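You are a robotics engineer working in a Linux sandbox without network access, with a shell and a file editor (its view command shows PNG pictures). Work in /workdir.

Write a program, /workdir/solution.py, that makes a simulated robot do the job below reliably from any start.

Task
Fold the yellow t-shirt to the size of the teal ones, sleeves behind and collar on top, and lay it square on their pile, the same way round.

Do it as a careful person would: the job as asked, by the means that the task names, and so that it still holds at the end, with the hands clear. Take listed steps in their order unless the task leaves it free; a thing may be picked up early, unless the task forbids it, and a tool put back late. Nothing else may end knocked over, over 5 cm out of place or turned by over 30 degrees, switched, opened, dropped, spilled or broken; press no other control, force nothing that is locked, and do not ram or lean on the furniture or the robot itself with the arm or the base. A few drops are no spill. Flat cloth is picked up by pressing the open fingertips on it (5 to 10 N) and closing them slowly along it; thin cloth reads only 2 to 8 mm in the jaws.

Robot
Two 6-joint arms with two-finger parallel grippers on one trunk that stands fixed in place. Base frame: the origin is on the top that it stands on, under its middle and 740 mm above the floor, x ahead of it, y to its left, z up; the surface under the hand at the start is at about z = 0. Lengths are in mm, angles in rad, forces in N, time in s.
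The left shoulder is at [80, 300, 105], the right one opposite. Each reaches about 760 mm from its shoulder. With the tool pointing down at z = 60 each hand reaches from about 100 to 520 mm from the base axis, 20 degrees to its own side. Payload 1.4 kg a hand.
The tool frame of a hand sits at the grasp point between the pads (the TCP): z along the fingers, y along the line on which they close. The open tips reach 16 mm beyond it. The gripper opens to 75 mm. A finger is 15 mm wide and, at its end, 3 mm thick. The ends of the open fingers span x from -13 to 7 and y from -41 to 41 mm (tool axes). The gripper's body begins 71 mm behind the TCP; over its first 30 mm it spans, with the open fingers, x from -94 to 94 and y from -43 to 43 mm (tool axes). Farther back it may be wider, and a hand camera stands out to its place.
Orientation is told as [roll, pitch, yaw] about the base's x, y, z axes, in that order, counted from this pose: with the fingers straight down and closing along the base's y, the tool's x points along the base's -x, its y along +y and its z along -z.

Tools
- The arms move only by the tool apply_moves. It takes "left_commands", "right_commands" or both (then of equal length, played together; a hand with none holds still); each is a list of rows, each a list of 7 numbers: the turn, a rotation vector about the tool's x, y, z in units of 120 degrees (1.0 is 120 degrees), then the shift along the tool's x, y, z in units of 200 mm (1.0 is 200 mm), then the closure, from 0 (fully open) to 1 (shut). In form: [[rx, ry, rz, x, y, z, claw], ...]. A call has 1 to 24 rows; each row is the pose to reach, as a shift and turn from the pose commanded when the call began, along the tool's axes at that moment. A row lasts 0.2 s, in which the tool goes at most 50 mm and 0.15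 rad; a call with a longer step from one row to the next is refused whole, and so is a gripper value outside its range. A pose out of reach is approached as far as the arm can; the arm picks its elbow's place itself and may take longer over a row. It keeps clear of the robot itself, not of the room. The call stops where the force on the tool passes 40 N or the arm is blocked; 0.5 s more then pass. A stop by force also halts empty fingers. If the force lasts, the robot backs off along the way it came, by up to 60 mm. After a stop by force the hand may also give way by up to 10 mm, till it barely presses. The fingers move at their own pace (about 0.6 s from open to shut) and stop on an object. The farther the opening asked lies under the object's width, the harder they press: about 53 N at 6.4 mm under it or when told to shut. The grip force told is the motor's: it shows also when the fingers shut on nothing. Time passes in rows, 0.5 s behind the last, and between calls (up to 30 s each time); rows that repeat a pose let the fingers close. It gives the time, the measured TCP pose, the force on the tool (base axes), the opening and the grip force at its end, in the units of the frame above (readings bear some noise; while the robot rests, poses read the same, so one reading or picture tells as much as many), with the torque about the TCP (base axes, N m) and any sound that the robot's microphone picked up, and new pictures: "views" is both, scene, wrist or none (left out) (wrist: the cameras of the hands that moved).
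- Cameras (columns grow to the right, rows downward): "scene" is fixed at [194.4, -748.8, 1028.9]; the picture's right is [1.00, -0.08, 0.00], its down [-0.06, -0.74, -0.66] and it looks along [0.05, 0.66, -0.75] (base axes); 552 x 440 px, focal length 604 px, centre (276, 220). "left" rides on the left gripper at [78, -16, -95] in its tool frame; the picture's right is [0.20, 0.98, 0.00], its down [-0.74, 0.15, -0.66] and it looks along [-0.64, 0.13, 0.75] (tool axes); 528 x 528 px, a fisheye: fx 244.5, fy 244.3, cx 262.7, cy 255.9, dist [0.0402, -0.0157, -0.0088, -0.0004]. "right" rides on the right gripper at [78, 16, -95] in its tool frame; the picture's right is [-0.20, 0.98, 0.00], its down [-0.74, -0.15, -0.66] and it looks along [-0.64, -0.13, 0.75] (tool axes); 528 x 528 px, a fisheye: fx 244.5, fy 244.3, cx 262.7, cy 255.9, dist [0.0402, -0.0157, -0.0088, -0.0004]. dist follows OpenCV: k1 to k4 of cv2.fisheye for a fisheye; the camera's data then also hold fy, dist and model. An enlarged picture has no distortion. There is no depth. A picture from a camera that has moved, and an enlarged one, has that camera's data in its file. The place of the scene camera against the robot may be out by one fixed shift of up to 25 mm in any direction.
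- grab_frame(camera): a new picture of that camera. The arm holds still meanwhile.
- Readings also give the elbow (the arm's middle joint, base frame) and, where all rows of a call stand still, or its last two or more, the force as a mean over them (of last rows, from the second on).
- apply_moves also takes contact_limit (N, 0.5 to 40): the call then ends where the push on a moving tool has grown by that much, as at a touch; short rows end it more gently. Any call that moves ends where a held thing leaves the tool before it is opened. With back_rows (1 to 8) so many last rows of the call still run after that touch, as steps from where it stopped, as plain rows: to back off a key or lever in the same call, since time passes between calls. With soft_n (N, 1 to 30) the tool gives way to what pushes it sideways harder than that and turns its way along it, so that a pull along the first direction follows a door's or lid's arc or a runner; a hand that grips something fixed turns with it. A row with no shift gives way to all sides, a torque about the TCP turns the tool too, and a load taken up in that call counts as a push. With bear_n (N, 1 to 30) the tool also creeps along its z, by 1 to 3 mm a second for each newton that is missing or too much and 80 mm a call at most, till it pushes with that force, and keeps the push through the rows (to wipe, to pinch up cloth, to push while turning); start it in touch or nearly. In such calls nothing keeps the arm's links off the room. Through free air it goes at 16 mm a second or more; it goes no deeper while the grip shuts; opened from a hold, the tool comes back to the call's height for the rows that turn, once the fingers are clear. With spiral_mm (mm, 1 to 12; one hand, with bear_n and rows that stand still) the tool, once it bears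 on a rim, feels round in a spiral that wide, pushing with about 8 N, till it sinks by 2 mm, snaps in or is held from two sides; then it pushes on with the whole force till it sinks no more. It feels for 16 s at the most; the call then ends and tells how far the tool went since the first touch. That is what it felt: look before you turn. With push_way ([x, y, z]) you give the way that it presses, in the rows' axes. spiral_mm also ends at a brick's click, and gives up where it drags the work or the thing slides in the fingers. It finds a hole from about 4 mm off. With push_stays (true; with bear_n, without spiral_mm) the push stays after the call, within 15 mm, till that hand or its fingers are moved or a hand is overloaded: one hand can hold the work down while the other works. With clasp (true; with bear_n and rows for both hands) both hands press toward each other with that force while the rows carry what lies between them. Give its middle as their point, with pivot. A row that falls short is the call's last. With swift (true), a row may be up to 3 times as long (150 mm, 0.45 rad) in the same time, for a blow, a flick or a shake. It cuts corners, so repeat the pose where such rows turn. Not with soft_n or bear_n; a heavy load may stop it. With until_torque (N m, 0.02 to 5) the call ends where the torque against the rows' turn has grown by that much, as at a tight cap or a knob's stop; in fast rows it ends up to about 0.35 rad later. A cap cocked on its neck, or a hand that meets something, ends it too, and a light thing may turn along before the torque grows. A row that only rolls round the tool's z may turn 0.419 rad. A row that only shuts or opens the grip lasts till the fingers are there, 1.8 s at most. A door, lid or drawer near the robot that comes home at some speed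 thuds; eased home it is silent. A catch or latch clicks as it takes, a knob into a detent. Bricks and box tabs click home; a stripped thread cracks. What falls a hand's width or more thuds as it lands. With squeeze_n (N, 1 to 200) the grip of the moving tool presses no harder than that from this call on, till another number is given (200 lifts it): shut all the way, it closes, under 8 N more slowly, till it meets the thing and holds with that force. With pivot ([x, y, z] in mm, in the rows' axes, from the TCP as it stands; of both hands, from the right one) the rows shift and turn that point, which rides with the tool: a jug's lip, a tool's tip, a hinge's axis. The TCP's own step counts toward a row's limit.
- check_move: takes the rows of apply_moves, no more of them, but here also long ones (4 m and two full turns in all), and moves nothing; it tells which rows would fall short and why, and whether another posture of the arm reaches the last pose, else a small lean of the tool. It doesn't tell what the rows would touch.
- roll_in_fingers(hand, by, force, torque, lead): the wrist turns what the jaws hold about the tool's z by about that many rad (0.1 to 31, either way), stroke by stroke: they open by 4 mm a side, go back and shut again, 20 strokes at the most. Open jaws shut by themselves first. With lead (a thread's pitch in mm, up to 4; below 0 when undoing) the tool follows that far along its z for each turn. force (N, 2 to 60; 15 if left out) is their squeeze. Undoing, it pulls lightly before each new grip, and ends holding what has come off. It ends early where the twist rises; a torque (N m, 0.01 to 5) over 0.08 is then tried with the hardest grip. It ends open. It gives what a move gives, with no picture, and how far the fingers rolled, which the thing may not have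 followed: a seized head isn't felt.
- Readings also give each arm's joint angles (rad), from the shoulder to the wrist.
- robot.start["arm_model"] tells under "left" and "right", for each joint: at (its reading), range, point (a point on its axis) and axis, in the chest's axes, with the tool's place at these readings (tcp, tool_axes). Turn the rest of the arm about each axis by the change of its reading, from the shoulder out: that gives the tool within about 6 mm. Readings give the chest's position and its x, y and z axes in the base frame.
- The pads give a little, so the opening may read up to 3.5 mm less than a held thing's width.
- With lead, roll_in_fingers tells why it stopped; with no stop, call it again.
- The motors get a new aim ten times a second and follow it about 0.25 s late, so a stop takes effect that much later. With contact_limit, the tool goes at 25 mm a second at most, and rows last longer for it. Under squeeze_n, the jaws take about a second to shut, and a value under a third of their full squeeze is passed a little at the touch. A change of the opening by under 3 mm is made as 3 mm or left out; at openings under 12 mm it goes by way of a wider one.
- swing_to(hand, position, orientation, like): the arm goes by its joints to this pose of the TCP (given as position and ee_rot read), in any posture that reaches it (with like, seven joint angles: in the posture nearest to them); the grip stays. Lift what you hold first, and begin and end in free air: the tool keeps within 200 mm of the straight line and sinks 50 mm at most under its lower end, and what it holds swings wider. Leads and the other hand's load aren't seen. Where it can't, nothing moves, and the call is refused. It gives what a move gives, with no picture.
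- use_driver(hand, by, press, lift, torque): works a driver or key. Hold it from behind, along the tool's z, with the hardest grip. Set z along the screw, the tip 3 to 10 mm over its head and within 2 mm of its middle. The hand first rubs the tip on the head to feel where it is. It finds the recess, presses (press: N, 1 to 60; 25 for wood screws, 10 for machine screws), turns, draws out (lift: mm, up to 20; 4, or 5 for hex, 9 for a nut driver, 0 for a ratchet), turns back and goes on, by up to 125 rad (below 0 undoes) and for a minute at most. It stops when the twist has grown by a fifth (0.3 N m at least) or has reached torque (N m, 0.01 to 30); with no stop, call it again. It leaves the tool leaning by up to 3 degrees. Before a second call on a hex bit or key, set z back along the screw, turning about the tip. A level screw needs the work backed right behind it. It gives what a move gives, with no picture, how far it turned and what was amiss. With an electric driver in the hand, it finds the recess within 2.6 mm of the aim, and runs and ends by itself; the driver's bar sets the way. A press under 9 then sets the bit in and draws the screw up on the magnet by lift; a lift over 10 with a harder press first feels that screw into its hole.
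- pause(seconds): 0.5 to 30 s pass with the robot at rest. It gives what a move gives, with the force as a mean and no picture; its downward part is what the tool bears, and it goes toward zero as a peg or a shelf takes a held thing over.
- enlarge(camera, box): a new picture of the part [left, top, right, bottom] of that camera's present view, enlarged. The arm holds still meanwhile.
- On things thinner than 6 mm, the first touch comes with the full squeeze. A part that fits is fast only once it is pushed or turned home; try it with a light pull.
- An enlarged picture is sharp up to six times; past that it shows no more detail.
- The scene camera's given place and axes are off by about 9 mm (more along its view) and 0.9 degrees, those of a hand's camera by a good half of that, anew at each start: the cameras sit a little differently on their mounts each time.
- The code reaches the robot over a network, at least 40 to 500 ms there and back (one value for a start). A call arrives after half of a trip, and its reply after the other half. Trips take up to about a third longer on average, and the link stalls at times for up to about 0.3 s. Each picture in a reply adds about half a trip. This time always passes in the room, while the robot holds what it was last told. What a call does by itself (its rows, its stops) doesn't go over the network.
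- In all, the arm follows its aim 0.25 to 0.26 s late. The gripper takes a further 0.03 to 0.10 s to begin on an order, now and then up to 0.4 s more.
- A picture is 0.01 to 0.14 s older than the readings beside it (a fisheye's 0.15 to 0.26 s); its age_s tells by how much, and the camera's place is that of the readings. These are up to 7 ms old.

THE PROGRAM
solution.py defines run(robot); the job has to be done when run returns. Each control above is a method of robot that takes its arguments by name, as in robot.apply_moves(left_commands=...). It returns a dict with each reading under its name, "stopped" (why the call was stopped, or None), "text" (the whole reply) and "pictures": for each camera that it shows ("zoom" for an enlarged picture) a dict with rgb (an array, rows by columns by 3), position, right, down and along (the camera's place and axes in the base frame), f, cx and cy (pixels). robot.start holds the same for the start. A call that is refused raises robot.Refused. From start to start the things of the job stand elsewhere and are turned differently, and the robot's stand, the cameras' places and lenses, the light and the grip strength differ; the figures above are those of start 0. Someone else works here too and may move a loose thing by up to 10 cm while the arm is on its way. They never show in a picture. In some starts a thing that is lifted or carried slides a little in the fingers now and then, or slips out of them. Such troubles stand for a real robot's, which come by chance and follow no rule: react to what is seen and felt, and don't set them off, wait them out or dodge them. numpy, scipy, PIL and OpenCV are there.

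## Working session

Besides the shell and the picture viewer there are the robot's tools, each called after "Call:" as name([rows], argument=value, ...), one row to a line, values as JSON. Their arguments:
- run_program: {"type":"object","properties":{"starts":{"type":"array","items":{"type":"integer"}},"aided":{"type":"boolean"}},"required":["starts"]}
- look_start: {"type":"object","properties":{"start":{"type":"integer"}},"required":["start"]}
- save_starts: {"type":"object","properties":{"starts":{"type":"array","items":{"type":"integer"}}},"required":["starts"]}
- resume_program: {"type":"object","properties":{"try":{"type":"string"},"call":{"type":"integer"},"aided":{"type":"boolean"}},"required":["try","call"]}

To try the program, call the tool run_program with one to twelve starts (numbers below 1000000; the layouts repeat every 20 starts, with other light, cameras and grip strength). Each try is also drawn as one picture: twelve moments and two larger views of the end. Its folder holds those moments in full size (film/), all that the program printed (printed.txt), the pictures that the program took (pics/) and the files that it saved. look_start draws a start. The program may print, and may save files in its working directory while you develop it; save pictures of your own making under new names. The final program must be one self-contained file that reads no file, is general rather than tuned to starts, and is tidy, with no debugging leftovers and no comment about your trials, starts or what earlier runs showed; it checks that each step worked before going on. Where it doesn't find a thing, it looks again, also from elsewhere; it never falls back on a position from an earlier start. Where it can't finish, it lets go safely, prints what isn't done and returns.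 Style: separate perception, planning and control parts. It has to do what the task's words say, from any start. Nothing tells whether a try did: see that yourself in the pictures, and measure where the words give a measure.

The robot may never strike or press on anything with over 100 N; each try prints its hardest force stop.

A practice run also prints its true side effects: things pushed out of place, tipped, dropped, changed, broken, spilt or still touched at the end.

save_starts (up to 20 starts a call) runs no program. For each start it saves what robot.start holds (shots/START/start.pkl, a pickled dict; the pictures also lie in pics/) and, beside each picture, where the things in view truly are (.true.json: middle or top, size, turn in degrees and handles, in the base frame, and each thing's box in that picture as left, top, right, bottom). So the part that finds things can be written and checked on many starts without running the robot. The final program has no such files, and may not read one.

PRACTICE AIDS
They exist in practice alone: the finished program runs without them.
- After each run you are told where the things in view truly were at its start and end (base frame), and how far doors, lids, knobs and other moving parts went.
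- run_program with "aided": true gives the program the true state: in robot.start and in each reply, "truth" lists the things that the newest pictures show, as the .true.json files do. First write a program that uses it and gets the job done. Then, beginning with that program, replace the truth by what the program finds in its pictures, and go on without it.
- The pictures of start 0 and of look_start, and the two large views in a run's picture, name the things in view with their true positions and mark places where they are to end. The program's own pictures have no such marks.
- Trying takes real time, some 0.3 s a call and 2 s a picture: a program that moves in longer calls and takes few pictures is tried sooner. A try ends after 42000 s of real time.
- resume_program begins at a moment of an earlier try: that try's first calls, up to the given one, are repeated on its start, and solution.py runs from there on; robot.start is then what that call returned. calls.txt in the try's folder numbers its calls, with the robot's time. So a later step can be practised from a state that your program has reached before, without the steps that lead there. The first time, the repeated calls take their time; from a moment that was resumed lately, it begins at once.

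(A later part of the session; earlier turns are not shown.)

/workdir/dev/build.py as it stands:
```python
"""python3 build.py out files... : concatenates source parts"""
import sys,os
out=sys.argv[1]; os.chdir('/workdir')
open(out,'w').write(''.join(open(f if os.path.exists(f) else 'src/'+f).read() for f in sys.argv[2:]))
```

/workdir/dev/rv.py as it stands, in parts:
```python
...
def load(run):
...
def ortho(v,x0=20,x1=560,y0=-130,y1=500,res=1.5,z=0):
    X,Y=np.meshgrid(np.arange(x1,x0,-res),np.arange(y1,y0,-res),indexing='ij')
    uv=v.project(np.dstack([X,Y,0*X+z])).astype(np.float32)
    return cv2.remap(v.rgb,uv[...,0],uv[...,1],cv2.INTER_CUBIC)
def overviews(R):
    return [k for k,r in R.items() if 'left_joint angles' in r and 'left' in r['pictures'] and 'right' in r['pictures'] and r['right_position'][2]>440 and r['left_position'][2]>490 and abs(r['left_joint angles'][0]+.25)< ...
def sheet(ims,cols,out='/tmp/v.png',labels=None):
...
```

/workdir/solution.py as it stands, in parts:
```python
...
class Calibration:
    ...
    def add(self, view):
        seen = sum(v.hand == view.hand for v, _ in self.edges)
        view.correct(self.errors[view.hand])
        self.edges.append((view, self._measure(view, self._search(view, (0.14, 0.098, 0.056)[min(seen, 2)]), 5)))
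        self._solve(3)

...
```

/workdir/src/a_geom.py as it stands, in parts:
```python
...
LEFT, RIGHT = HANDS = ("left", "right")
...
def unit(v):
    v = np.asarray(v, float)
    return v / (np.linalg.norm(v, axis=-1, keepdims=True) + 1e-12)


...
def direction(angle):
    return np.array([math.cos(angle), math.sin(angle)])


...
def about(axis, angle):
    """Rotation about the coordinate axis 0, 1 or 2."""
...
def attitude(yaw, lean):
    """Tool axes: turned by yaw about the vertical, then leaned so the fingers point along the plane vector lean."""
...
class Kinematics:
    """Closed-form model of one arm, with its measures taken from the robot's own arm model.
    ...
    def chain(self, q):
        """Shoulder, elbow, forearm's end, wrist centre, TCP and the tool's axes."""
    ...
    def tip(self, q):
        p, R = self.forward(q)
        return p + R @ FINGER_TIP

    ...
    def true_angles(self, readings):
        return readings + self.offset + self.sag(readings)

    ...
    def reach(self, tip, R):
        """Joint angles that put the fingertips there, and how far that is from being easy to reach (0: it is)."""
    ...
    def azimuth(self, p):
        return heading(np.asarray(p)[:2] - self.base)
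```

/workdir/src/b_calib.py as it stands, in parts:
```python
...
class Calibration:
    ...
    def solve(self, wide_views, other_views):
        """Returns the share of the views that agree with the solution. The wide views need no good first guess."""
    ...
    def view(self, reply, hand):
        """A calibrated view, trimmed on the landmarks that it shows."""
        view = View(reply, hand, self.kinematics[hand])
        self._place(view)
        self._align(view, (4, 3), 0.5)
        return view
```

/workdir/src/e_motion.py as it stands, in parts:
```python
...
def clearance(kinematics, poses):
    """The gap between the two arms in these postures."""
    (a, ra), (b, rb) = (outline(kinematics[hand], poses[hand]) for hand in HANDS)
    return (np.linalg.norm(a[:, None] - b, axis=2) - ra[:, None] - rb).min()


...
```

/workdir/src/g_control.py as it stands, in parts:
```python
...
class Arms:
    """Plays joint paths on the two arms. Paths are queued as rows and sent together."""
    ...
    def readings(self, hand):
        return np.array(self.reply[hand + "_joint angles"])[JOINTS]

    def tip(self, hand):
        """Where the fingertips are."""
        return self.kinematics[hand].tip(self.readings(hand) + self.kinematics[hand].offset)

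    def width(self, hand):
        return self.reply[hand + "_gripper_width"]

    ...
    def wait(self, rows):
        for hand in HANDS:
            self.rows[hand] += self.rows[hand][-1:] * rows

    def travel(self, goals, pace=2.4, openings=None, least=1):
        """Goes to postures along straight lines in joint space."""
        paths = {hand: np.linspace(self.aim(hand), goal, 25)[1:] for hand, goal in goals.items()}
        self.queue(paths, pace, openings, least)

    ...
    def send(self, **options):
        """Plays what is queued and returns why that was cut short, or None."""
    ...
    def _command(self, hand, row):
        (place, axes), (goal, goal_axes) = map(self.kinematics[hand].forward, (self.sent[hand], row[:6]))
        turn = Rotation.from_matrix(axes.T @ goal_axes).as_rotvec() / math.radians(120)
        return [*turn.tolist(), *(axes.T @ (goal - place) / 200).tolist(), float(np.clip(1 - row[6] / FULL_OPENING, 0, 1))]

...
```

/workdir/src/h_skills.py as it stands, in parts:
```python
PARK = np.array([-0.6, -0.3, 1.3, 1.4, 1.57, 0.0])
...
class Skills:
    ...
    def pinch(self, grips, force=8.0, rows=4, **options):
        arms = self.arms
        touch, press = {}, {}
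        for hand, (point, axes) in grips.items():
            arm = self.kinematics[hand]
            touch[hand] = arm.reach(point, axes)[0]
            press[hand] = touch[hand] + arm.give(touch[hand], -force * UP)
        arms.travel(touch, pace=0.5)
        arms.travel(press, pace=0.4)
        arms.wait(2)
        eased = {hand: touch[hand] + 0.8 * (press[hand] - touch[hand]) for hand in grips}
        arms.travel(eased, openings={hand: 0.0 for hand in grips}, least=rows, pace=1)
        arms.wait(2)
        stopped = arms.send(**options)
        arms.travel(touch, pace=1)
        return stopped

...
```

View /tmp/v.png

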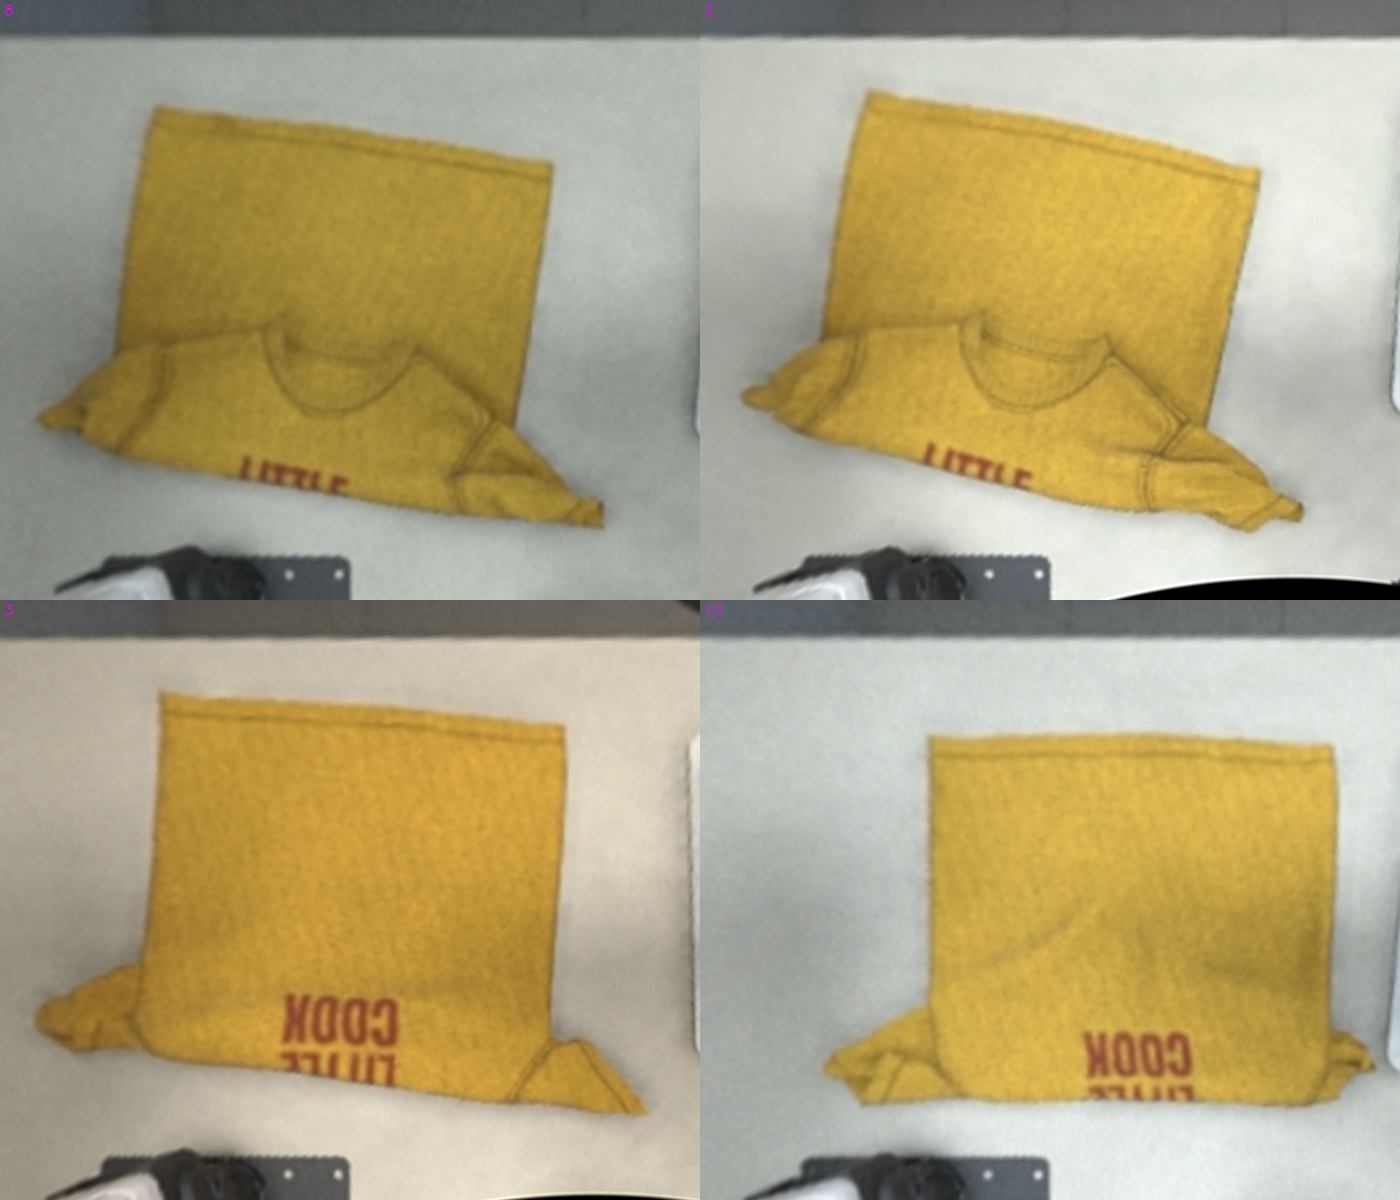

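```bash
cd /workdir; python3 - <<'E'
s=open('src/g_control.py').read()
s=s.replace('''        return self.kinematics[hand].tip(self.readings(hand) + self.kinematics[hand].offset)''','''        arm = self.kinematics[hand]
        return arm.tip(arm.true_angles(self.readings(hand)))''')
open('src/g_control.py','w').write(s)
E
cat > dev/e4.py <<'E'

def experiment(bot, n):
    rng = np.random.default_rng(n)
    A = Arms(bot); K = A.kinematics
    def random_pose(h, lo, hi):
        while True:
            p = rng.uniform(lo, hi); p[1] *= 1 if h == LEFT else -1
            az = K[h].azimuth(p)
            q, s = K[h].reach(p, attitude(az + rng.uniform(-1.9, 1.9), rng.uniform(-0.1, 0.8) * direction(az) + rng.normal(0, 0.15, 2)))
            if s == 0: return q
    out = []
    for k in range(6):
        still, mover = HANDS if k % 2 else HANDS[::-1]
        A.travel({h: PARK for h in HANDS}, openings={h: float(rng.choice([0, 45])) for h in HANDS}); A.wait(1); A.send()
        qs = PARK
        if k < 5:
            qs = random_pose(still, [130, -200, 110], [460, 150, 330])
            A.travel({still: qs}); A.wait(2); A.send()
        for t in range(45):
            for _ in range(3000):
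                goal = random_pose(mover, [120, -220, 0], [500, 260, 350]) if k < 5 else random_pose(mover, [-20, -30, 0], [200, 420, 400])
                if k == 5 or clearance(K, {still: qs, mover: goal}) < -30: break
            else: break
            line = np.linspace(PARK, goal, 60)
            gaps = np.array([clearance(K, {still: qs, mover: q}) for q in line])
            a, b = (np.argmax(gaps < 110), np.argmax(gaps < -30)) if k < 5 else (12, 59)
            qq = np.linspace(line[a], line[b], 24)
            try: r = bot.robot.check_move(**{mover + "_commands": [A._command(mover, np.r_[q, A.rows[mover][-1][6]]) for q in qq]}); text = r["text"]
            except bot.Refused as e: text = "refused " + str(e)
            out.append(dict(still=still, qs=qs, read=A.readings(still), qq=qq, text=text, open={h: A.width(h) for h in HANDS}, body=k == 5))
        pickle.dump(out, open("probe.pkl", "wb"))
E
python3 dev/build.py solution.py a_geom.py b_calib.py e_motion.py g_control.py h_skills.py dev/logbot.py dev/e4.py
```

```text
(no output)
```

Call:
run_program(starts=[0,2,5,8,9,10,1,3], aided=true)

```text
start 0: the program ran to its end; ended at 167 s after 281 calls; force stops 0; side effects: none; picture: runs/007_start0/film.png
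truly, at the start (base frame, mm): yellow t-shirt middle [279.0, 207.0, 32.0], its own corners (two of the hem, then the upper outer ends) [[275.0, 286.0, 1.0], [283.0, 214.0, 1.0], [181.0, 158.0, 1.0], [356.0, 262.0, 1.0]], the middle of its top edge [257.0, 123.0, 5.0], 20% lying open; folded teal t-shirt middle [308.0, -191.0, 40.0], turned 91.0 degrees; folded teal t-shirt middle [298.0, -195.0, 19.0], turned 89.0 degrees; white board middle [303.0, -195.0, 5.0], turned 90.0 degrees
truly, at the end (base frame, mm): yellow t-shirt middle [279.0, 207.0, 32.0], its own corners (two of the hem, then the upper outer ends) [[275.0, 286.0, 1.0], [283.0, 214.0, 1.0], [181.0, 158.0, 1.0], [356.0, 262.0, 1.0]], the middle of its top edge [257.0, 123.0, 5.0], 20% lying open; folded teal t-shirt middle [308.0, -191.0, 40.0], turned 91.0 degrees; folded teal t-shirt middle [298.0, -195.0, 19.0], turned 89.0 degrees; white board middle [303.0, -195.0, 5.0], turned 90.0 degrees; blue napkin middle [108.0, -668.0, 25.0], its own corners [[150.0, -676.0, 1.0], [112.0, -778.0, 1.0], [158.0, -687.0, 49.0], [43.0, -544.0, 3.0]], 21% lying open
sim 11 calls, real 754

start 2: the program ran to its end; ended at 77 s after 281 calls; force stops 0; side effects: none; picture: runs/007_start2/film.png
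truly, at the start (base frame, mm): yellow t-shirt middle [279.0, 207.0, 32.0], its own corners (two of the hem, then the upper outer ends) [[275.0, 286.0, 1.0], [283.0, 214.0, 1.0], [181.0, 158.0, 1.0], [356.0, 262.0, 1.0]], the middle of its top edge [257.0, 123.0, 5.0], 20% lying open; folded teal t-shirt middle [336.0, -184.0, 40.0], turned 87.0 degrees; folded teal t-shirt middle [326.0, -184.0, 19.0], turned 85.0 degrees; white board middle [331.0, -188.0, 5.0], turned 86.0 degrees
truly, at the end (base frame, mm): yellow t-shirt middle [279.0, 207.0, 32.0], its own corners (two of the hem, then the upper outer ends) [[275.0, 286.0, 1.0], [283.0, 214.0, 1.0], [181.0, 158.0, 1.0], [356.0, 262.0, 1.0]], the middle of its top edge [257.0, 123.0, 5.0], 20% lying open; folded teal t-shirt middle [336.0, -184.0, 40.0], turned 87.0 degrees; blue napkin middle [108.0, -668.0, 25.0], its own corners [[150.0, -676.0, 1.0], [112.0, -778.0, 1.0], [158.0, -687.0, 49.0], [43.0, -544.0, 3.0]], 21% lying open; white board middle [331.0, -188.0, 5.0], turned 86.0 degrees
sim 11 calls, real 398

start 5: the program ran to its end; ended at 145 s after 281 calls; force stops 0; side effects: none; picture: runs/007_start5/film.png
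truly, at the start (base frame, mm): yellow t-shirt middle [279.0, 207.0, 32.0], its own corners (two of the hem, then the upper outer ends) [[275.0, 286.0, 1.0], [283.0, 214.0, 1.0], [181.0, 158.0, 1.0], [356.0, 262.0, 1.0]], the middle of its top edge [257.0, 123.0, 5.0], 20% lying open; folded teal t-shirt middle [334.0, -180.0, 40.0], turned 103.0 degrees; folded teal t-shirt middle [324.0, -192.0, 19.0], turned 101.0 degrees; white board middle [330.0, -185.0, 5.0], turned 102.0 degrees
truly, at the end (base frame, mm): yellow t-shirt middle [279.0, 207.0, 32.0], its own corners (two of the hem, then the upper outer ends) [[275.0, 286.0, 1.0], [283.0, 214.0, 1.0], [181.0, 158.0, 1.0], [356.0, 262.0, 1.0]], the middle of its top edge [257.0, 123.0, 5.0], 20% lying open; folded teal t-shirt middle [334.0, -180.0, 40.0], turned 103.0 degrees; folded teal t-shirt middle [324.0, -192.0, 19.0], turned 101.0 degrees; blue napkin middle [108.0, -668.0, 25.0], its own corners [[150.0, -676.0, 1.0], [112.0, -778.0, 1.0], [158.0, -687.0, 49.0], [43.0, -544.0, 3.0]], 21% lying open; white board middle [330.0, -185.0, 5.0], turned 102.0 degrees
sim 11 calls, real 659

start 8: the program ran to its end; ended at 102 s after 281 calls; force stops 0; side effects: none; picture: runs/007_start8/film.png
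truly, at the start (base frame, mm): yellow t-shirt middle [279.0, 207.0, 32.0], its own corners (two of the hem, then the upper outer ends) [[275.0, 286.0, 1.0], [283.0, 214.0, 1.0], [181.0, 158.0, 1.0], [356.0, 262.0, 1.0]], the middle of its top edge [257.0, 123.0, 5.0], 20% lying open; folded teal t-shirt middle [313.0, -188.0, 40.0], turned 86.0 degrees; folded teal t-shirt middle [303.0, -187.0, 19.0], turned 84.0 degrees; white board middle [308.0, -192.0, 5.0], turned 85.0 degrees
truly, at the end (base frame, mm): yellow t-shirt middle [279.0, 207.0, 32.0], its own corners (two of the hem, then the upper outer ends) [[275.0, 286.0, 1.0], [283.0, 214.0, 1.0], [181.0, 158.0, 1.0], [356.0, 262.0, 1.0]], the middle of its top edge [257.0, 123.0, 5.0], 20% lying open; folded teal t-shirt middle [313.0, -188.0, 40.0], turned 86.0 degrees; folded teal t-shirt middle [303.0, -187.0, 19.0], turned 84.0 degrees; blue napkin middle [108.0, -668.0, 25.0], its own corners [[150.0, -676.0, 1.0], [112.0, -778.0, 1.0], [158.0, -687.0, 49.0], [43.0, -544.0, 3.0]], 21% lying open; white board middle [308.0, -192.0, 5.0], turned 85.0 degrees
sim 11 calls, real 489

start 9: the program ran to its end; ended at 42 s after 281 calls; force stops 0; side effects: none; picture: runs/007_start9/film.png
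truly, at the start (base frame, mm): yellow t-shirt middle [279.0, 207.0, 32.0], its own corners (two of the hem, then the upper outer ends) [[275.0, 286.0, 1.0], [283.0, 214.0, 1.0], [181.0, 158.0, 1.0], [356.0, 262.0, 1.0]], the middle of its top edge [257.0, 123.0, 5.0], 20% lying open; folded teal t-shirt middle [319.0, -181.0, 40.0], turned 83.0 degrees; folded teal t-shirt middle [309.0, -177.0, 19.0], turned 80.0 degrees; white board middle [314.0, -185.0, 5.0], turned 82.0 degrees
truly, at the end (base frame, mm): yellow t-shirt middle [279.0, 207.0, 32.0], its own corners (two of the hem, then the upper outer ends) [[275.0, 286.0, 1.0], [283.0, 214.0, 1.0], [181.0, 158.0, 1.0], [356.0, 262.0, 1.0]], the middle of its top edge [257.0, 123.0, 5.0], 20% lying open; folded teal t-shirt middle [319.0, -181.0, 40.0], turned 83.0 degrees; folded teal t-shirt middle [309.0, -177.0, 19.0], turned 80.0 degrees; blue napkin middle [108.0, -668.0, 25.0], its own corners [[150.0, -676.0, 1.0], [112.0, -778.0, 1.0], [158.0, -687.0, 49.0], [43.0, -544.0, 3.0]], 21% lying open; white board middle [314.0, -185.0, 5.0], turned 82.0 degrees
sim 11 calls, real 292

start 10: the program ran to its end; ended at 41 s after 281 calls; force stops 0; side effects: none; picture: runs/007_start10/film.png
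truly, at the start (base frame, mm): yellow t-shirt middle [279.0, 207.0, 32.0], its own corners (two of the hem, then the upper outer ends) [[275.0, 286.0, 1.0], [283.0, 214.0, 1.0], [181.0, 158.0, 1.0], [356.0, 262.0, 1.0]], the middle of its top edge [257.0, 123.0, 5.0], 20% lying open; folded teal t-shirt middle [301.0, -189.0, 40.0], turned 77.0 degrees; folded teal t-shirt middle [291.0, -188.0, 19.0], turned 74.0 degrees; white board middle [295.0, -192.0, 5.0], turned 75.0 degrees
truly, at the end (base frame, mm): yellow t-shirt middle [279.0, 207.0, 32.0], its own corners (two of the hem, then the upper outer ends) [[275.0, 286.0, 1.0], [283.0, 214.0, 1.0], [181.0, 158.0, 1.0], [356.0, 262.0, 1.0]], the middle of its top edge [257.0, 123.0, 5.0], 20% lying open; folded teal t-shirt middle [301.0, -189.0, 40.0], turned 77.0 degrees; folded teal t-shirt middle [291.0, -188.0, 19.0], turned 74.0 degrees; white board middle [295.0, -192.0, 5.0], turned 75.0 degrees; blue napkin middle [108.0, -668.0, 25.0], its own corners [[150.0, -676.0, 1.0], [112.0, -778.0, 1.0], [158.0, -687.0, 49.0], [43.0, -544.0, 3.0]], 21% lying open
sim 11 calls, real 310

start 1: the program ran to its end; ended at 84 s after 281 calls; force stops 0; side effects: none; picture: runs/007_start1/film.png
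truly, at the start (base frame, mm): yellow t-shirt middle [261.0, 213.0, 32.0], its own corners (two of the hem, then the upper outer ends) [[265.0, 134.0, 1.0], [257.0, 206.0, 1.0], [359.0, 262.0, 1.0], [184.0, 158.0, 1.0]], the middle of its top edge [283.0, 297.0, 5.0], 20% lying open; folded teal t-shirt middle [346.0, -173.0, 40.0], turned 95.0 degrees; folded teal t-shirt middle [334.0, -181.0, 19.0], turned 93.0 degrees; white board middle [341.0, -178.0, 5.0], turned 94.0 degrees
truly, at the end (base frame, mm): yellow t-shirt middle [261.0, 213.0, 32.0], its own corners (two of the hem, then the upper outer ends) [[265.0, 134.0, 1.0], [257.0, 206.0, 1.0], [359.0, 262.0, 1.0], [184.0, 158.0, 1.0]], the middle of its top edge [283.0, 297.0, 5.0], 20% lying open; folded teal t-shirt middle [346.0, -173.0, 40.0], turned 95.0 degrees; blue napkin middle [108.0, -668.0, 25.0], its own corners [[150.0, -676.0, 1.0], [112.0, -778.0, 1.0], [158.0, -687.0, 49.0], [43.0, -544.0, 3.0]], 21% lying open; folded teal t-shirt middle [334.0, -181.0, 19.0], turned 93.0 degrees; white board middle [341.0, -178.0, 5.0], turned 94.0 degrees
sim 11 calls, real 442

start 3: the program ran to its end; ended at 134 s after 281 calls; force stops 0; side effects: none; picture: runs/007_start3/film.png
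truly, at the start (base frame, mm): yellow t-shirt middle [261.0, 213.0, 32.0], its own corners (two of the hem, then the upper outer ends) [[265.0, 134.0, 1.0], [257.0, 206.0, 1.0], [359.0, 262.0, 1.0], [184.0, 158.0, 1.0]], the middle of its top edge [283.0, 297.0, 5.0], 20% lying open; folded teal t-shirt middle [308.0, -176.0, 40.0], turned 92.0 degrees; folded teal t-shirt middle [298.0, -181.0, 19.0], turned 90.0 degrees; white board middle [303.0, -181.0, 5.0], turned 91.0 degrees
truly, at the end (base frame, mm): yellow t-shirt middle [261.0, 213.0, 32.0], its own corners (two of the hem, then the upper outer ends) [[265.0, 134.0, 1.0], [257.0, 206.0, 1.0], [359.0, 262.0, 1.0], [184.0, 158.0, 1.0]], the middle of its top edge [283.0, 297.0, 5.0], 20% lying open; folded teal t-shirt middle [308.0, -176.0, 40.0], turned 92.0 degrees; folded teal t-shirt middle [298.0, -181.0, 19.0], turned 90.0 degrees; blue napkin middle [108.0, -668.0, 25.0], its own corners [[150.0, -676.0, 1.0], [112.0, -778.0, 1.0], [158.0, -687.0, 49.0], [43.0, -544.0, 3.0]], 21% lying open; white board middle [303.0, -181.0, 5.0], turned 91.0 degrees
sim 11 calls, real 603
```

```bash
cd /workdir/dev; python3 - <<'E'
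import pickle,collections,re
D=[d for n in (0,2,5,8,9,10,1,3) for d in pickle.load(open(f'../runs/007_start{n}/probe.pkl','rb'))]
print(len(D))
for d in D[:4]+D[230:233]: print(d['text'][:700],'\n--')
print(collections.Counter(re.sub(r'[\d.]+','#',d['text'])[:150] for d in D).most_common(14))
E
```

```text
2160
left hand would fall short: row 21, 22, 23, 24 (row 21: the arm would meet the other arm; short by 4.0 mm and 0.017 rad; no clear posture reaches the last pose from here) 
--
left hand would fall short: row 21, 22, 23, 24 (row 21: the arm would meet the other arm; short by 7.0 mm and 0.017 rad; no clear posture reaches the last pose from here; it does with the tool turned by [-0.489, -0.105, -0.175] rad about the base axes) 
--
every row is in reach 
--
left hand would fall short: row 24 (row 24: the arm would meet the other arm; short by 7.0 mm and 0.052 rad; no clear posture reaches the last pose from here; it does with the tool turned by [0.0, 0.262, 0.0] rad about the base axes) 
--
every row is in reach 
--
every row is in reach 
--
every row is in reach 
--
[('every row is in reach', 470), ('left hand would fall short: row #, #, #, #, #, #, # (row #: the arm would meet the other arm; short by # mm and # rad; no clear posture reaches the la', 105), ('left hand would fall short: row #, #, #, #, #, #, #, #, # (row #: the arm would meet the other arm; short by # mm and # rad; no clear posture reaches ', 91), ('left hand would fall short: row #, #, #, #, #, # (row #: the arm would meet the other arm; short by # mm and # rad; no clear posture reaches the last ', 89), ('left hand would fall short: row #, #, #, #, #, #, #, #, #, # (row #: the arm would meet the other arm; short by # mm and # rad; no clear posture reach', 87), ('left hand would fall short: row #, #,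 #, #, #, #, #, # (row #: the arm would meet the other arm; short by # mm and # rad; no clear posture reaches the', 87), ('left hand would fall short: row #, #, #, #, # (row #: the arm would meet the other arm; short by # mm and # rad; no clear posture reaches the last pos', 69), ('left hand would fall short: row #, #, #, #, #, #, #, #, #, #, # (row #: the arm would meet the other arm; short by # mm and # rad; no clear posture re', 64), ('right hand would fall short: row #, #, #, #, #, #, # (row #: the arm would meet the other arm; short by # mm and # rad; no clear posture reaches the l', 63), ('left hand would fall short: row #, #, #, # (row #: the arm would meet the other arm; short by # mm and # rad; no clear posture reaches the last pose f', 62), ('right hand would fall short: row #, #, #, #, #, # (row #: the arm would meet the other arm; short by # mm and # rad; no clear posture reaches the last', 61), ('right hand would fall short: row #, #, #, #, #, #, #, #, #, # (row #: the arm would meet the other arm; short by # mm and # rad; no clear posture reac', 60), ('left hand would fall short: row #, #, # (row #: the arm would meet the other arm; short by # mm and # rad; no clear posture reaches the last pose from', 54), ('left hand would fall short: row #, #, #, #, #, #, #, #, #, #, #, # (row #: the arm would meet the other arm; short by # mm and # rad; no clear posture', 51)]
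```

```bash
cd /workdir/dev; cat > t_col.py <<'E'
from rv import *
import re,collections
st=pickle.load(open('../shots/0/start.pkl','rb')); K={h:Kinematics(st['arm_model'][h],np.array(st['chest position'])) for h in HANDS}
D=[d for n in (0,2,5,8,9,10,1,3) for d in pickle.load(open(f'../runs/007_start{n}/probe.pkl','rb'))]
def frames(h,q):
    A=K[h]; s,e,k,w,t,R=A.chain(q); turn=about(2,-A.side*q[0]); m=np.diag([1,A.side,1])
    fore=turn@about(1,q[1]+q[2]); fr=turn@about(1,q[1]+q[2]+q[3]-math.pi)
    return [(s,turn@about(1,q[1])@m),(e,fore@m),(k,fr@m),(t,R@m)]
ev=[]; why=collections.Counter(); body=[]
for d in D:
    mv=LEFT if d['still']==RIGHT else RIGHT
    m=re.search(r'\(row (\d+): (.*?); short by ([\d.]+)',d['text']); 
    r=int(m.group(1))-1 if m else 24; w=m.group(2) if m else 'ok'; why[d['body'],w]+=1
    if d['body']: body.append((mv,d['qq'],r,w)); continue
    if 'other arm' in w and r>0: ev.append((frames(d['still'],d['read']),frames(mv,(d['qq'][r]+d['qq'][r-1])/2),0,{d['still']:d['read'],mv:d['qq'][r]},d['open']))
    elif r>0: ev.append((frames(d['still'],d['read']),frames(mv,d['qq'][r-1]),1,{d['still']:d['read'],mv:d['qq'][r-1]},d['open']))
if __name__=='__main__':
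    print(why); c=np.array([clearance(K,e[3]) for e in ev]); free=np.array([e[2] for e in ev])
    print(np.percentile(c[free==0],[0,1,5,25,50,75,95,99,100]),np.percentile(c[free==1],[0,50,100]))
    A=K[LEFT]; print(A.upper,A.fore,A.fore_bend,A.neck,A.hand,A.limits,A.side)
E
python3 t_col.py
```

```text
Counter({(False, 'the arm would meet the other arm'): 1576, (True, 'ok'): 255, (False, 'ok'): 215, (True, "the arm would meet the robot's body"): 74, (True, 'joint 4 at its end (1 is at the shoulder)'): 28, (False, 'joint 4 at its end (1 is at the shoulder)'): 9, (True, 'joint 6 at its end (1 is at the shoulder)'): 2, (True, 'joint 4, 6 at its end (1 is at the shoulder)'): 1})
[-41.51 -36.43 -30.18 -11.56   4.28  20.7   48.47  68.6   85.65] [-46.79 -33.1  -14.08]
264.0285211866324 252.188381968718 -0.24040425228011664 74.08244000000002 [ 44.01   0.   166.23] [[-2.58  3.02]
 [-1.54  2.06]
 [ 0.03  3.05]
 [-1.54  1.54]
 [ 0.03  3.11]
 [-2.06  2.06]] 1.0
```

```bash
cd /workdir/dev; cat > t_col2.py <<'E'
from t_col import *
P=np.array([[0,0,0,0,0,0,264,40],
 [1,-60,0,0,-60,0,245,35],[1,0,-20,0,0,20,0,40],[1,-60,-30,245,-60,30,245,35],
 [2,0,0,0,40,0,-74,35],[2,60,0,-74,0,0,-74,35],
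 [3,-44,0,-166,-44,0,-100,35],[3,-70,0,-80,70,0,-80,25],[3,78,16,-95,70,16,-130,25],[3,0,0,5,-20,0,-60,20],[3,-30,-30,-80,-30,30,-80,25],[3,0,-25,0,0,25,0,10]],float)
link=P[:,0].astype(int); NS=6; T=np.linspace(0,1,NS)
O=np.array([[[f[0] for f in e[j]] for j in (0,1)] for e in ev]); Rr=np.array([[[f[1] for f in e[j]] for j in (0,1)] for e in ev]); free=np.array([e[2] for e in ev])
def model(X,link,jac=False):
    loc=X[:,None,0:3]*(1-T)[:,None]+X[:,None,3:6]*T[:,None]
    W=O[:,:,link,None,:]+np.einsum('nacij,csj->nacsi',Rr[:,:,link],loc); W=W.reshape(len(ev),2,-1,3); r=np.repeat(X[:,6],NS)
    a,b=W[:,0],W[:,1]; d=np.sqrt(np.maximum((a*a).sum(-1)[:,:,None]+(b*b).sum(-1)[:,None]-2*a@b.transpose(0,2,1),1e-6))-r[:,None]-r
    k=d.reshape(len(ev),-1).argmin(1); i,j=np.unravel_index(k,d.shape[1:]); n=np.arange(len(ev)); c=d[n,i,j]
    if not jac: return c,i//NS,j//NS
    u=unit(a[n,i]-b[n,j]); J=np.zeros((len(ev),len(X),7))
    for side,idx,s in((0,i,1),(1,j,-1)):
        cap=idx//NS; t=T[idx%NS][:,None]; g=s*np.einsum('ni,nij->nj',u,Rr[n,side,link[cap]])
        np.add.at(J,(n,cap),np.c_[g*(1-t),g*t,-np.ones(len(n))])
    return c,J.reshape(len(ev),-1)
def fit(X,link,it=40):
    for _ in range(it):
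        c,J=model(X,link,True); use=(free==0)|(c<0); w=use/(1+(c/8)**2)**.25
        X=X-np.linalg.solve((J*w[:,None]).T@(J*w[:,None])+2*np.eye(J.shape[1]),J.T@(w*w*c)).reshape(X.shape)
    return X
X=fit(P[:,1:],link,80); c,i,j=model(X,link)
print(np.c_[link,X.round(),np.bincount(np.r_[i[free==0],j[free==0]],minlength=len(X))]); print(np.percentile(c[free==0],[0,1,5,25,50,75,95,99,100]),np.percentile(c[free==1],[0,5,50]))
pickle.dump((X,link),open('/tmp/caps.pkl','wb'))
E
time python3 t_col2.py
```

```text
[[   0.   -8.   -5.   -6.  -18.    9.  258.   55.    7.]
 [   1.  -69.   19.  -14.  -61.   11.  226.   46.   93.]
 [   1.    0.  -19.   -0.    0.   20.    0.   39.    0.]
 [   1.  -62.    1.  252.  -66.    3.  231.   48.  330.]
 [   2.   30.   -0.  -24.   76.   -2.  -48.   26.  216.]
 [   2.   73.    7.  -79.  -16.    5.  -52.   30.  874.]
 [   3.  -35.  -28. -142.  -91.  -12. -113.    5.  187.]
 [   3. -104.   21.  -59.   82.  -38. -108.    4.  395.]
 [   3.   97.   -4. -102.   56.  -11. -149.    3.   84.]
 [   3.  -20.    9.   55.  -56.   -1.  -88.    4.  158.]
 [   3.  -90.  -43.  -67.  -20.   60.  -69.    6.  485.]
 [   3.   -5.  -50.  -59.  -18.   32.   33.    5.  323.]]
[-20.88 -12.52  -7.64  -2.92   0.05   3.28   8.86  13.96  24.85] [-7.04 -4.53  0.75]
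real	0m9.178s
user	0m14.733s
sys	0m2.488s
```

```bash
cd /workdir/dev; cat > t_col3.py <<'E'
exec(open('t_col2.py').read().split('X=fit(P')[0])
P=np.array([[0,0,0,0,0,0,260,50],
 [1,-65,10,0,-62,5,245,42],
 [2,20,0,-15,75,0,-50,28],[2,73,0,-79,-15,0,-55,30],
 [3,-35,-20,-145,-85,0,-110,12],[3,-95,15,-65,80,-30,-105,10],[3,92,-5,-100,56,-10,-145,10],[3,-5,0,10,-50,0,-85,10],[3,-85,-38,-70,-20,50,-70,10],[3,-5,-45,-60,0,0,0,10],[3,-5,45,-60,0,0,0,10]],float)
link=P[:,0].astype(int); X0=P[:,1:].copy(); X=X0.copy(); lam=np.tile([.15]*6+[2],len(X))
for _ in range(100):
    c,J=model(X,link,True); use=(free==0)|(c<0); w=use/(1+(c/10)**2)**.25*np.where(c>0,1.5,1)
    X=X-np.linalg.solve((J*w[:,None]).T@(J*w[:,None])+np.diag(lam+2),J.T@(w*w*c)+lam*(X-X0).ravel()).reshape(X.shape)
X=(X/[5,5,5,5,5,5,1]).round()*[5,5,5,5,5,5,1]; c,i,j=model(X,link)
print(np.c_[link,X.round(),np.bincount(np.r_[i[free==0],j[free==0]],minlength=len(X))]); print(np.percentile(c[free==0],[0,1,5,25,50,75,95,99,100]),np.percentile(c[free==1],[0,5,50]))
def balls(h,q):
    F=frames(h,q); loc=X[:,None,0:3]*(1-T)[:,None]+X[:,None,3:6]*T[:,None]
    return np.vstack([F[l][0]+loc[k]@F[l][1].T for k,l in enumerate(link)]),np.repeat(X[:,6],NS)
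rows=[];ok=[]
for mv,qq,r,w in body:
    if 'body' in w and r>0:
        b,rad=balls(mv,(qq[r]+qq[r-1])/2); b,rad=b[12:],rad[12:]; d=np.hypot(b[:,0],b[:,1])-rad; k=d.argmin(); e=np.hypot(b[:,0]-60,np.abs(b[:,1])-300)-rad
        rows.append([d[k],*b[k],e.min(),b[e.argmin(),2]])
rows=np.array(rows); print(rows[np.argsort(rows[:,3])].round())
E
python3 t_col3.py
```

```text
[[   0.   -5.   -0.   -5.   -5.   -0.  260.   50.    7.]
 [   1.  -75.   45.    5.  -60.    0.  250.   50.  479.]
 [   2.   20.   -5.   -0.   75.   -0.  -55.   30.  302.]
 [   2.   75.    5.  -80.  -10.    5.  -60.   30.  823.]
 [   3.  -35.  -25. -140.  -95.   -0. -110.    6.  157.]
 [   3. -100.   25.  -60.   85.  -35. -110.    5.  342.]
 [   3.   95.   -5. -105.   55.  -10. -160.    4.   90.]
 [   3.  -20.   15.   40.  -60.   -5. -100.    5.   99.]
 [   3.  -90.  -45.  -65.  -15.   55.  -65.    7.  505.]
 [   3.  -15.  -50.  -70.    0.   -5.   20.    5.  286.]
 [   3.    5.   40.  -60.  -10.   35.   15.    4.   62.]]
[-24.44 -16.59 -11.5   -5.87  -2.7    0.44   6.69  10.9   18.84] [-8.85 -6.3  -0.75]
[[  24.   29.    2.   89.  210.  204.]
 [ 155.  112. -114.  100.   29.  181.]
 [  23.   13.  -25.  105.  172.  132.]
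 [  26.   29.   -9.  105.  160.  340.]
 [ 198.  153. -134.  105.   75.  105.]
 [  -0.    2.    4.  107.  185.   82.]
 [  33.   34.   21.  107.  169.   68.]
 [ 196.  117. -165.  115.   46.  172.]
 [ 276.  105. -259.  117.   51.  232.]
 [   8.   12.   -9.  125.  207.  242.]
 [  16.   21.    4.  132.  200.  238.]
 [  44.   30.  -39.  140.  138.  126.]
 [  23.    3.   30.  144.  167.   90.]
 [   4.    4.   -8.  146.  201.  127.]
 [  27.   20.  -26.  146.  168.  259.]
 [  60.   63.  -16.  149.  131.  219.]
 [   9.   -5.  -15.  149.  218.  252.]
 [  16.   19.   -8.  151.  212.  218.]
 [ 209.   58. -206.  151.   53.  198.]
 [ 290.  -67. -287.  155.   50.  126.]
 [ 132.   23. -135.  156.   63.  248.]
 [ 296.  143. -264.  159.   66.  126.]
 [ 344.  108. -332.  159.   53.  159.]
 [  10.   -6.   16.  159.  177.  275.]
 [  60.   36.  -54.  163.  125.  258.]
 [ 335.  122. -317.  164.   43.  225.]
 [ 134.   18. -138.  165.   37.  189.]
 [  17.   10.  -20.  165.  173.  190.]
 [ 344.  104. -333.  166.   50.  166.]
 [   9.   11.    8.  169.  140.  338.]
 [ 290.  160. -248.  170.    8.  192.]
 [  77.   42.  -73.  170.   42.  161.]
 [ 307.  117. -289.  170.   33.  163.]
 [ 257.  137. -223.  173.    9.  188.]
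 [ 266.   83. -258.  178.   26.  162.]
 [ 127.  119.  -60.  182.   57.  128.]
 [ 264.   81. -257.  193.   16.  198.]
 [ 298.   75. -294.  195.   11.  195.]
 [  46.   51.   14.  200.  201.  321.]
 [ 168.  116. -131.  203.    7.  230.]
 [   4.   -0.   -8.  203.  199.  242.]
 [ 349.   36. -352.  203.   52.  203.]
 [   5.   -2.   -8.  204.  239.  260.]
 [  46.   30.  -41.  205.  107.  340.]
 [  18.  -20.  -13.  208.  171.  326.]
 [ 290.   64. -287.  210.   -0.  234.]
 [   9.    8.   11.  213.  178.  299.]
 [  46.  -16.  -49.  217.  101.  351.]
 [  26.   -6.  -56.  233.  121.  151.]
 [ -10.   -9.  -17.  240.  125.  156.]
 [  54.   47.  -69.  255.   27.  169.]
 [  59.   44.  -77.  259.   18.  185.]
 [  53.   -9.  -82.  262.   28.  175.]
 [   4.    8.    5.  266.  170.  259.]
 [  60.  -63.  -64.  267.   93.  211.]
 [  70.   71.  -71.  268.   26.  181.]
 [ 120.   91. -120.  274.   53.  145.]
 [ -13.   16.   -7.  282.  137.  166.]
 [  48.   30.  -71.  285.   38.  172.]
 [ -21.    9.    0.  292.  138.  204.]
 [  -3.   27.    1.  296.  169.  134.]
 [ -27.    3.   -2.  303.  122.  222.]
 [  94.   65. -105.  309.    6.  234.]
 [  45.   48.  -58.  309.  111.  198.]
 [ 114.    2. -144.  313.   37.  212.]
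 [ 122.   60. -139.  319.   44.  318.]
 [   4.   33.   -6.  319.  127.  186.]
 [ -10.   19.   -7.  328.  141.  194.]
 [  15.  -19.   -5.  350.  214.  359.]
 [ -25.    2.   -4.  377.  132.  248.]
 [   1.    8.  -29.  387.  153.  416.]
 [  -4.   25.   -6.  392.  161.  228.]
 [  -7.   23.   -1.  402.  163.  265.]
 [ -18.   12.    1.  402.  198.  241.]]
```

```bash
cd /workdir/dev; python3 - <<'E'
from rv import *
ims=[];L=[]
for n in (5,13):
    R,K,C=load(f'006_start{n}'); o=overviews(R)
    for k,h in ((o[0],LEFT),(o[0],RIGHT),(3,RIGHT)):
        v=C.view(R[k],h); im=ortho(v,x0=20,x1=560,y0=-420,y1=720,res=1.7); ims.append(im); L.append(f'{n} {k} {h} {v.position.round()}')
sheet([ims[i] for i in (0,3,1,4,2,5)],2,labels=[L[i] for i in (0,3,1,4,2,5)])
E
```

```text
(no output)
```

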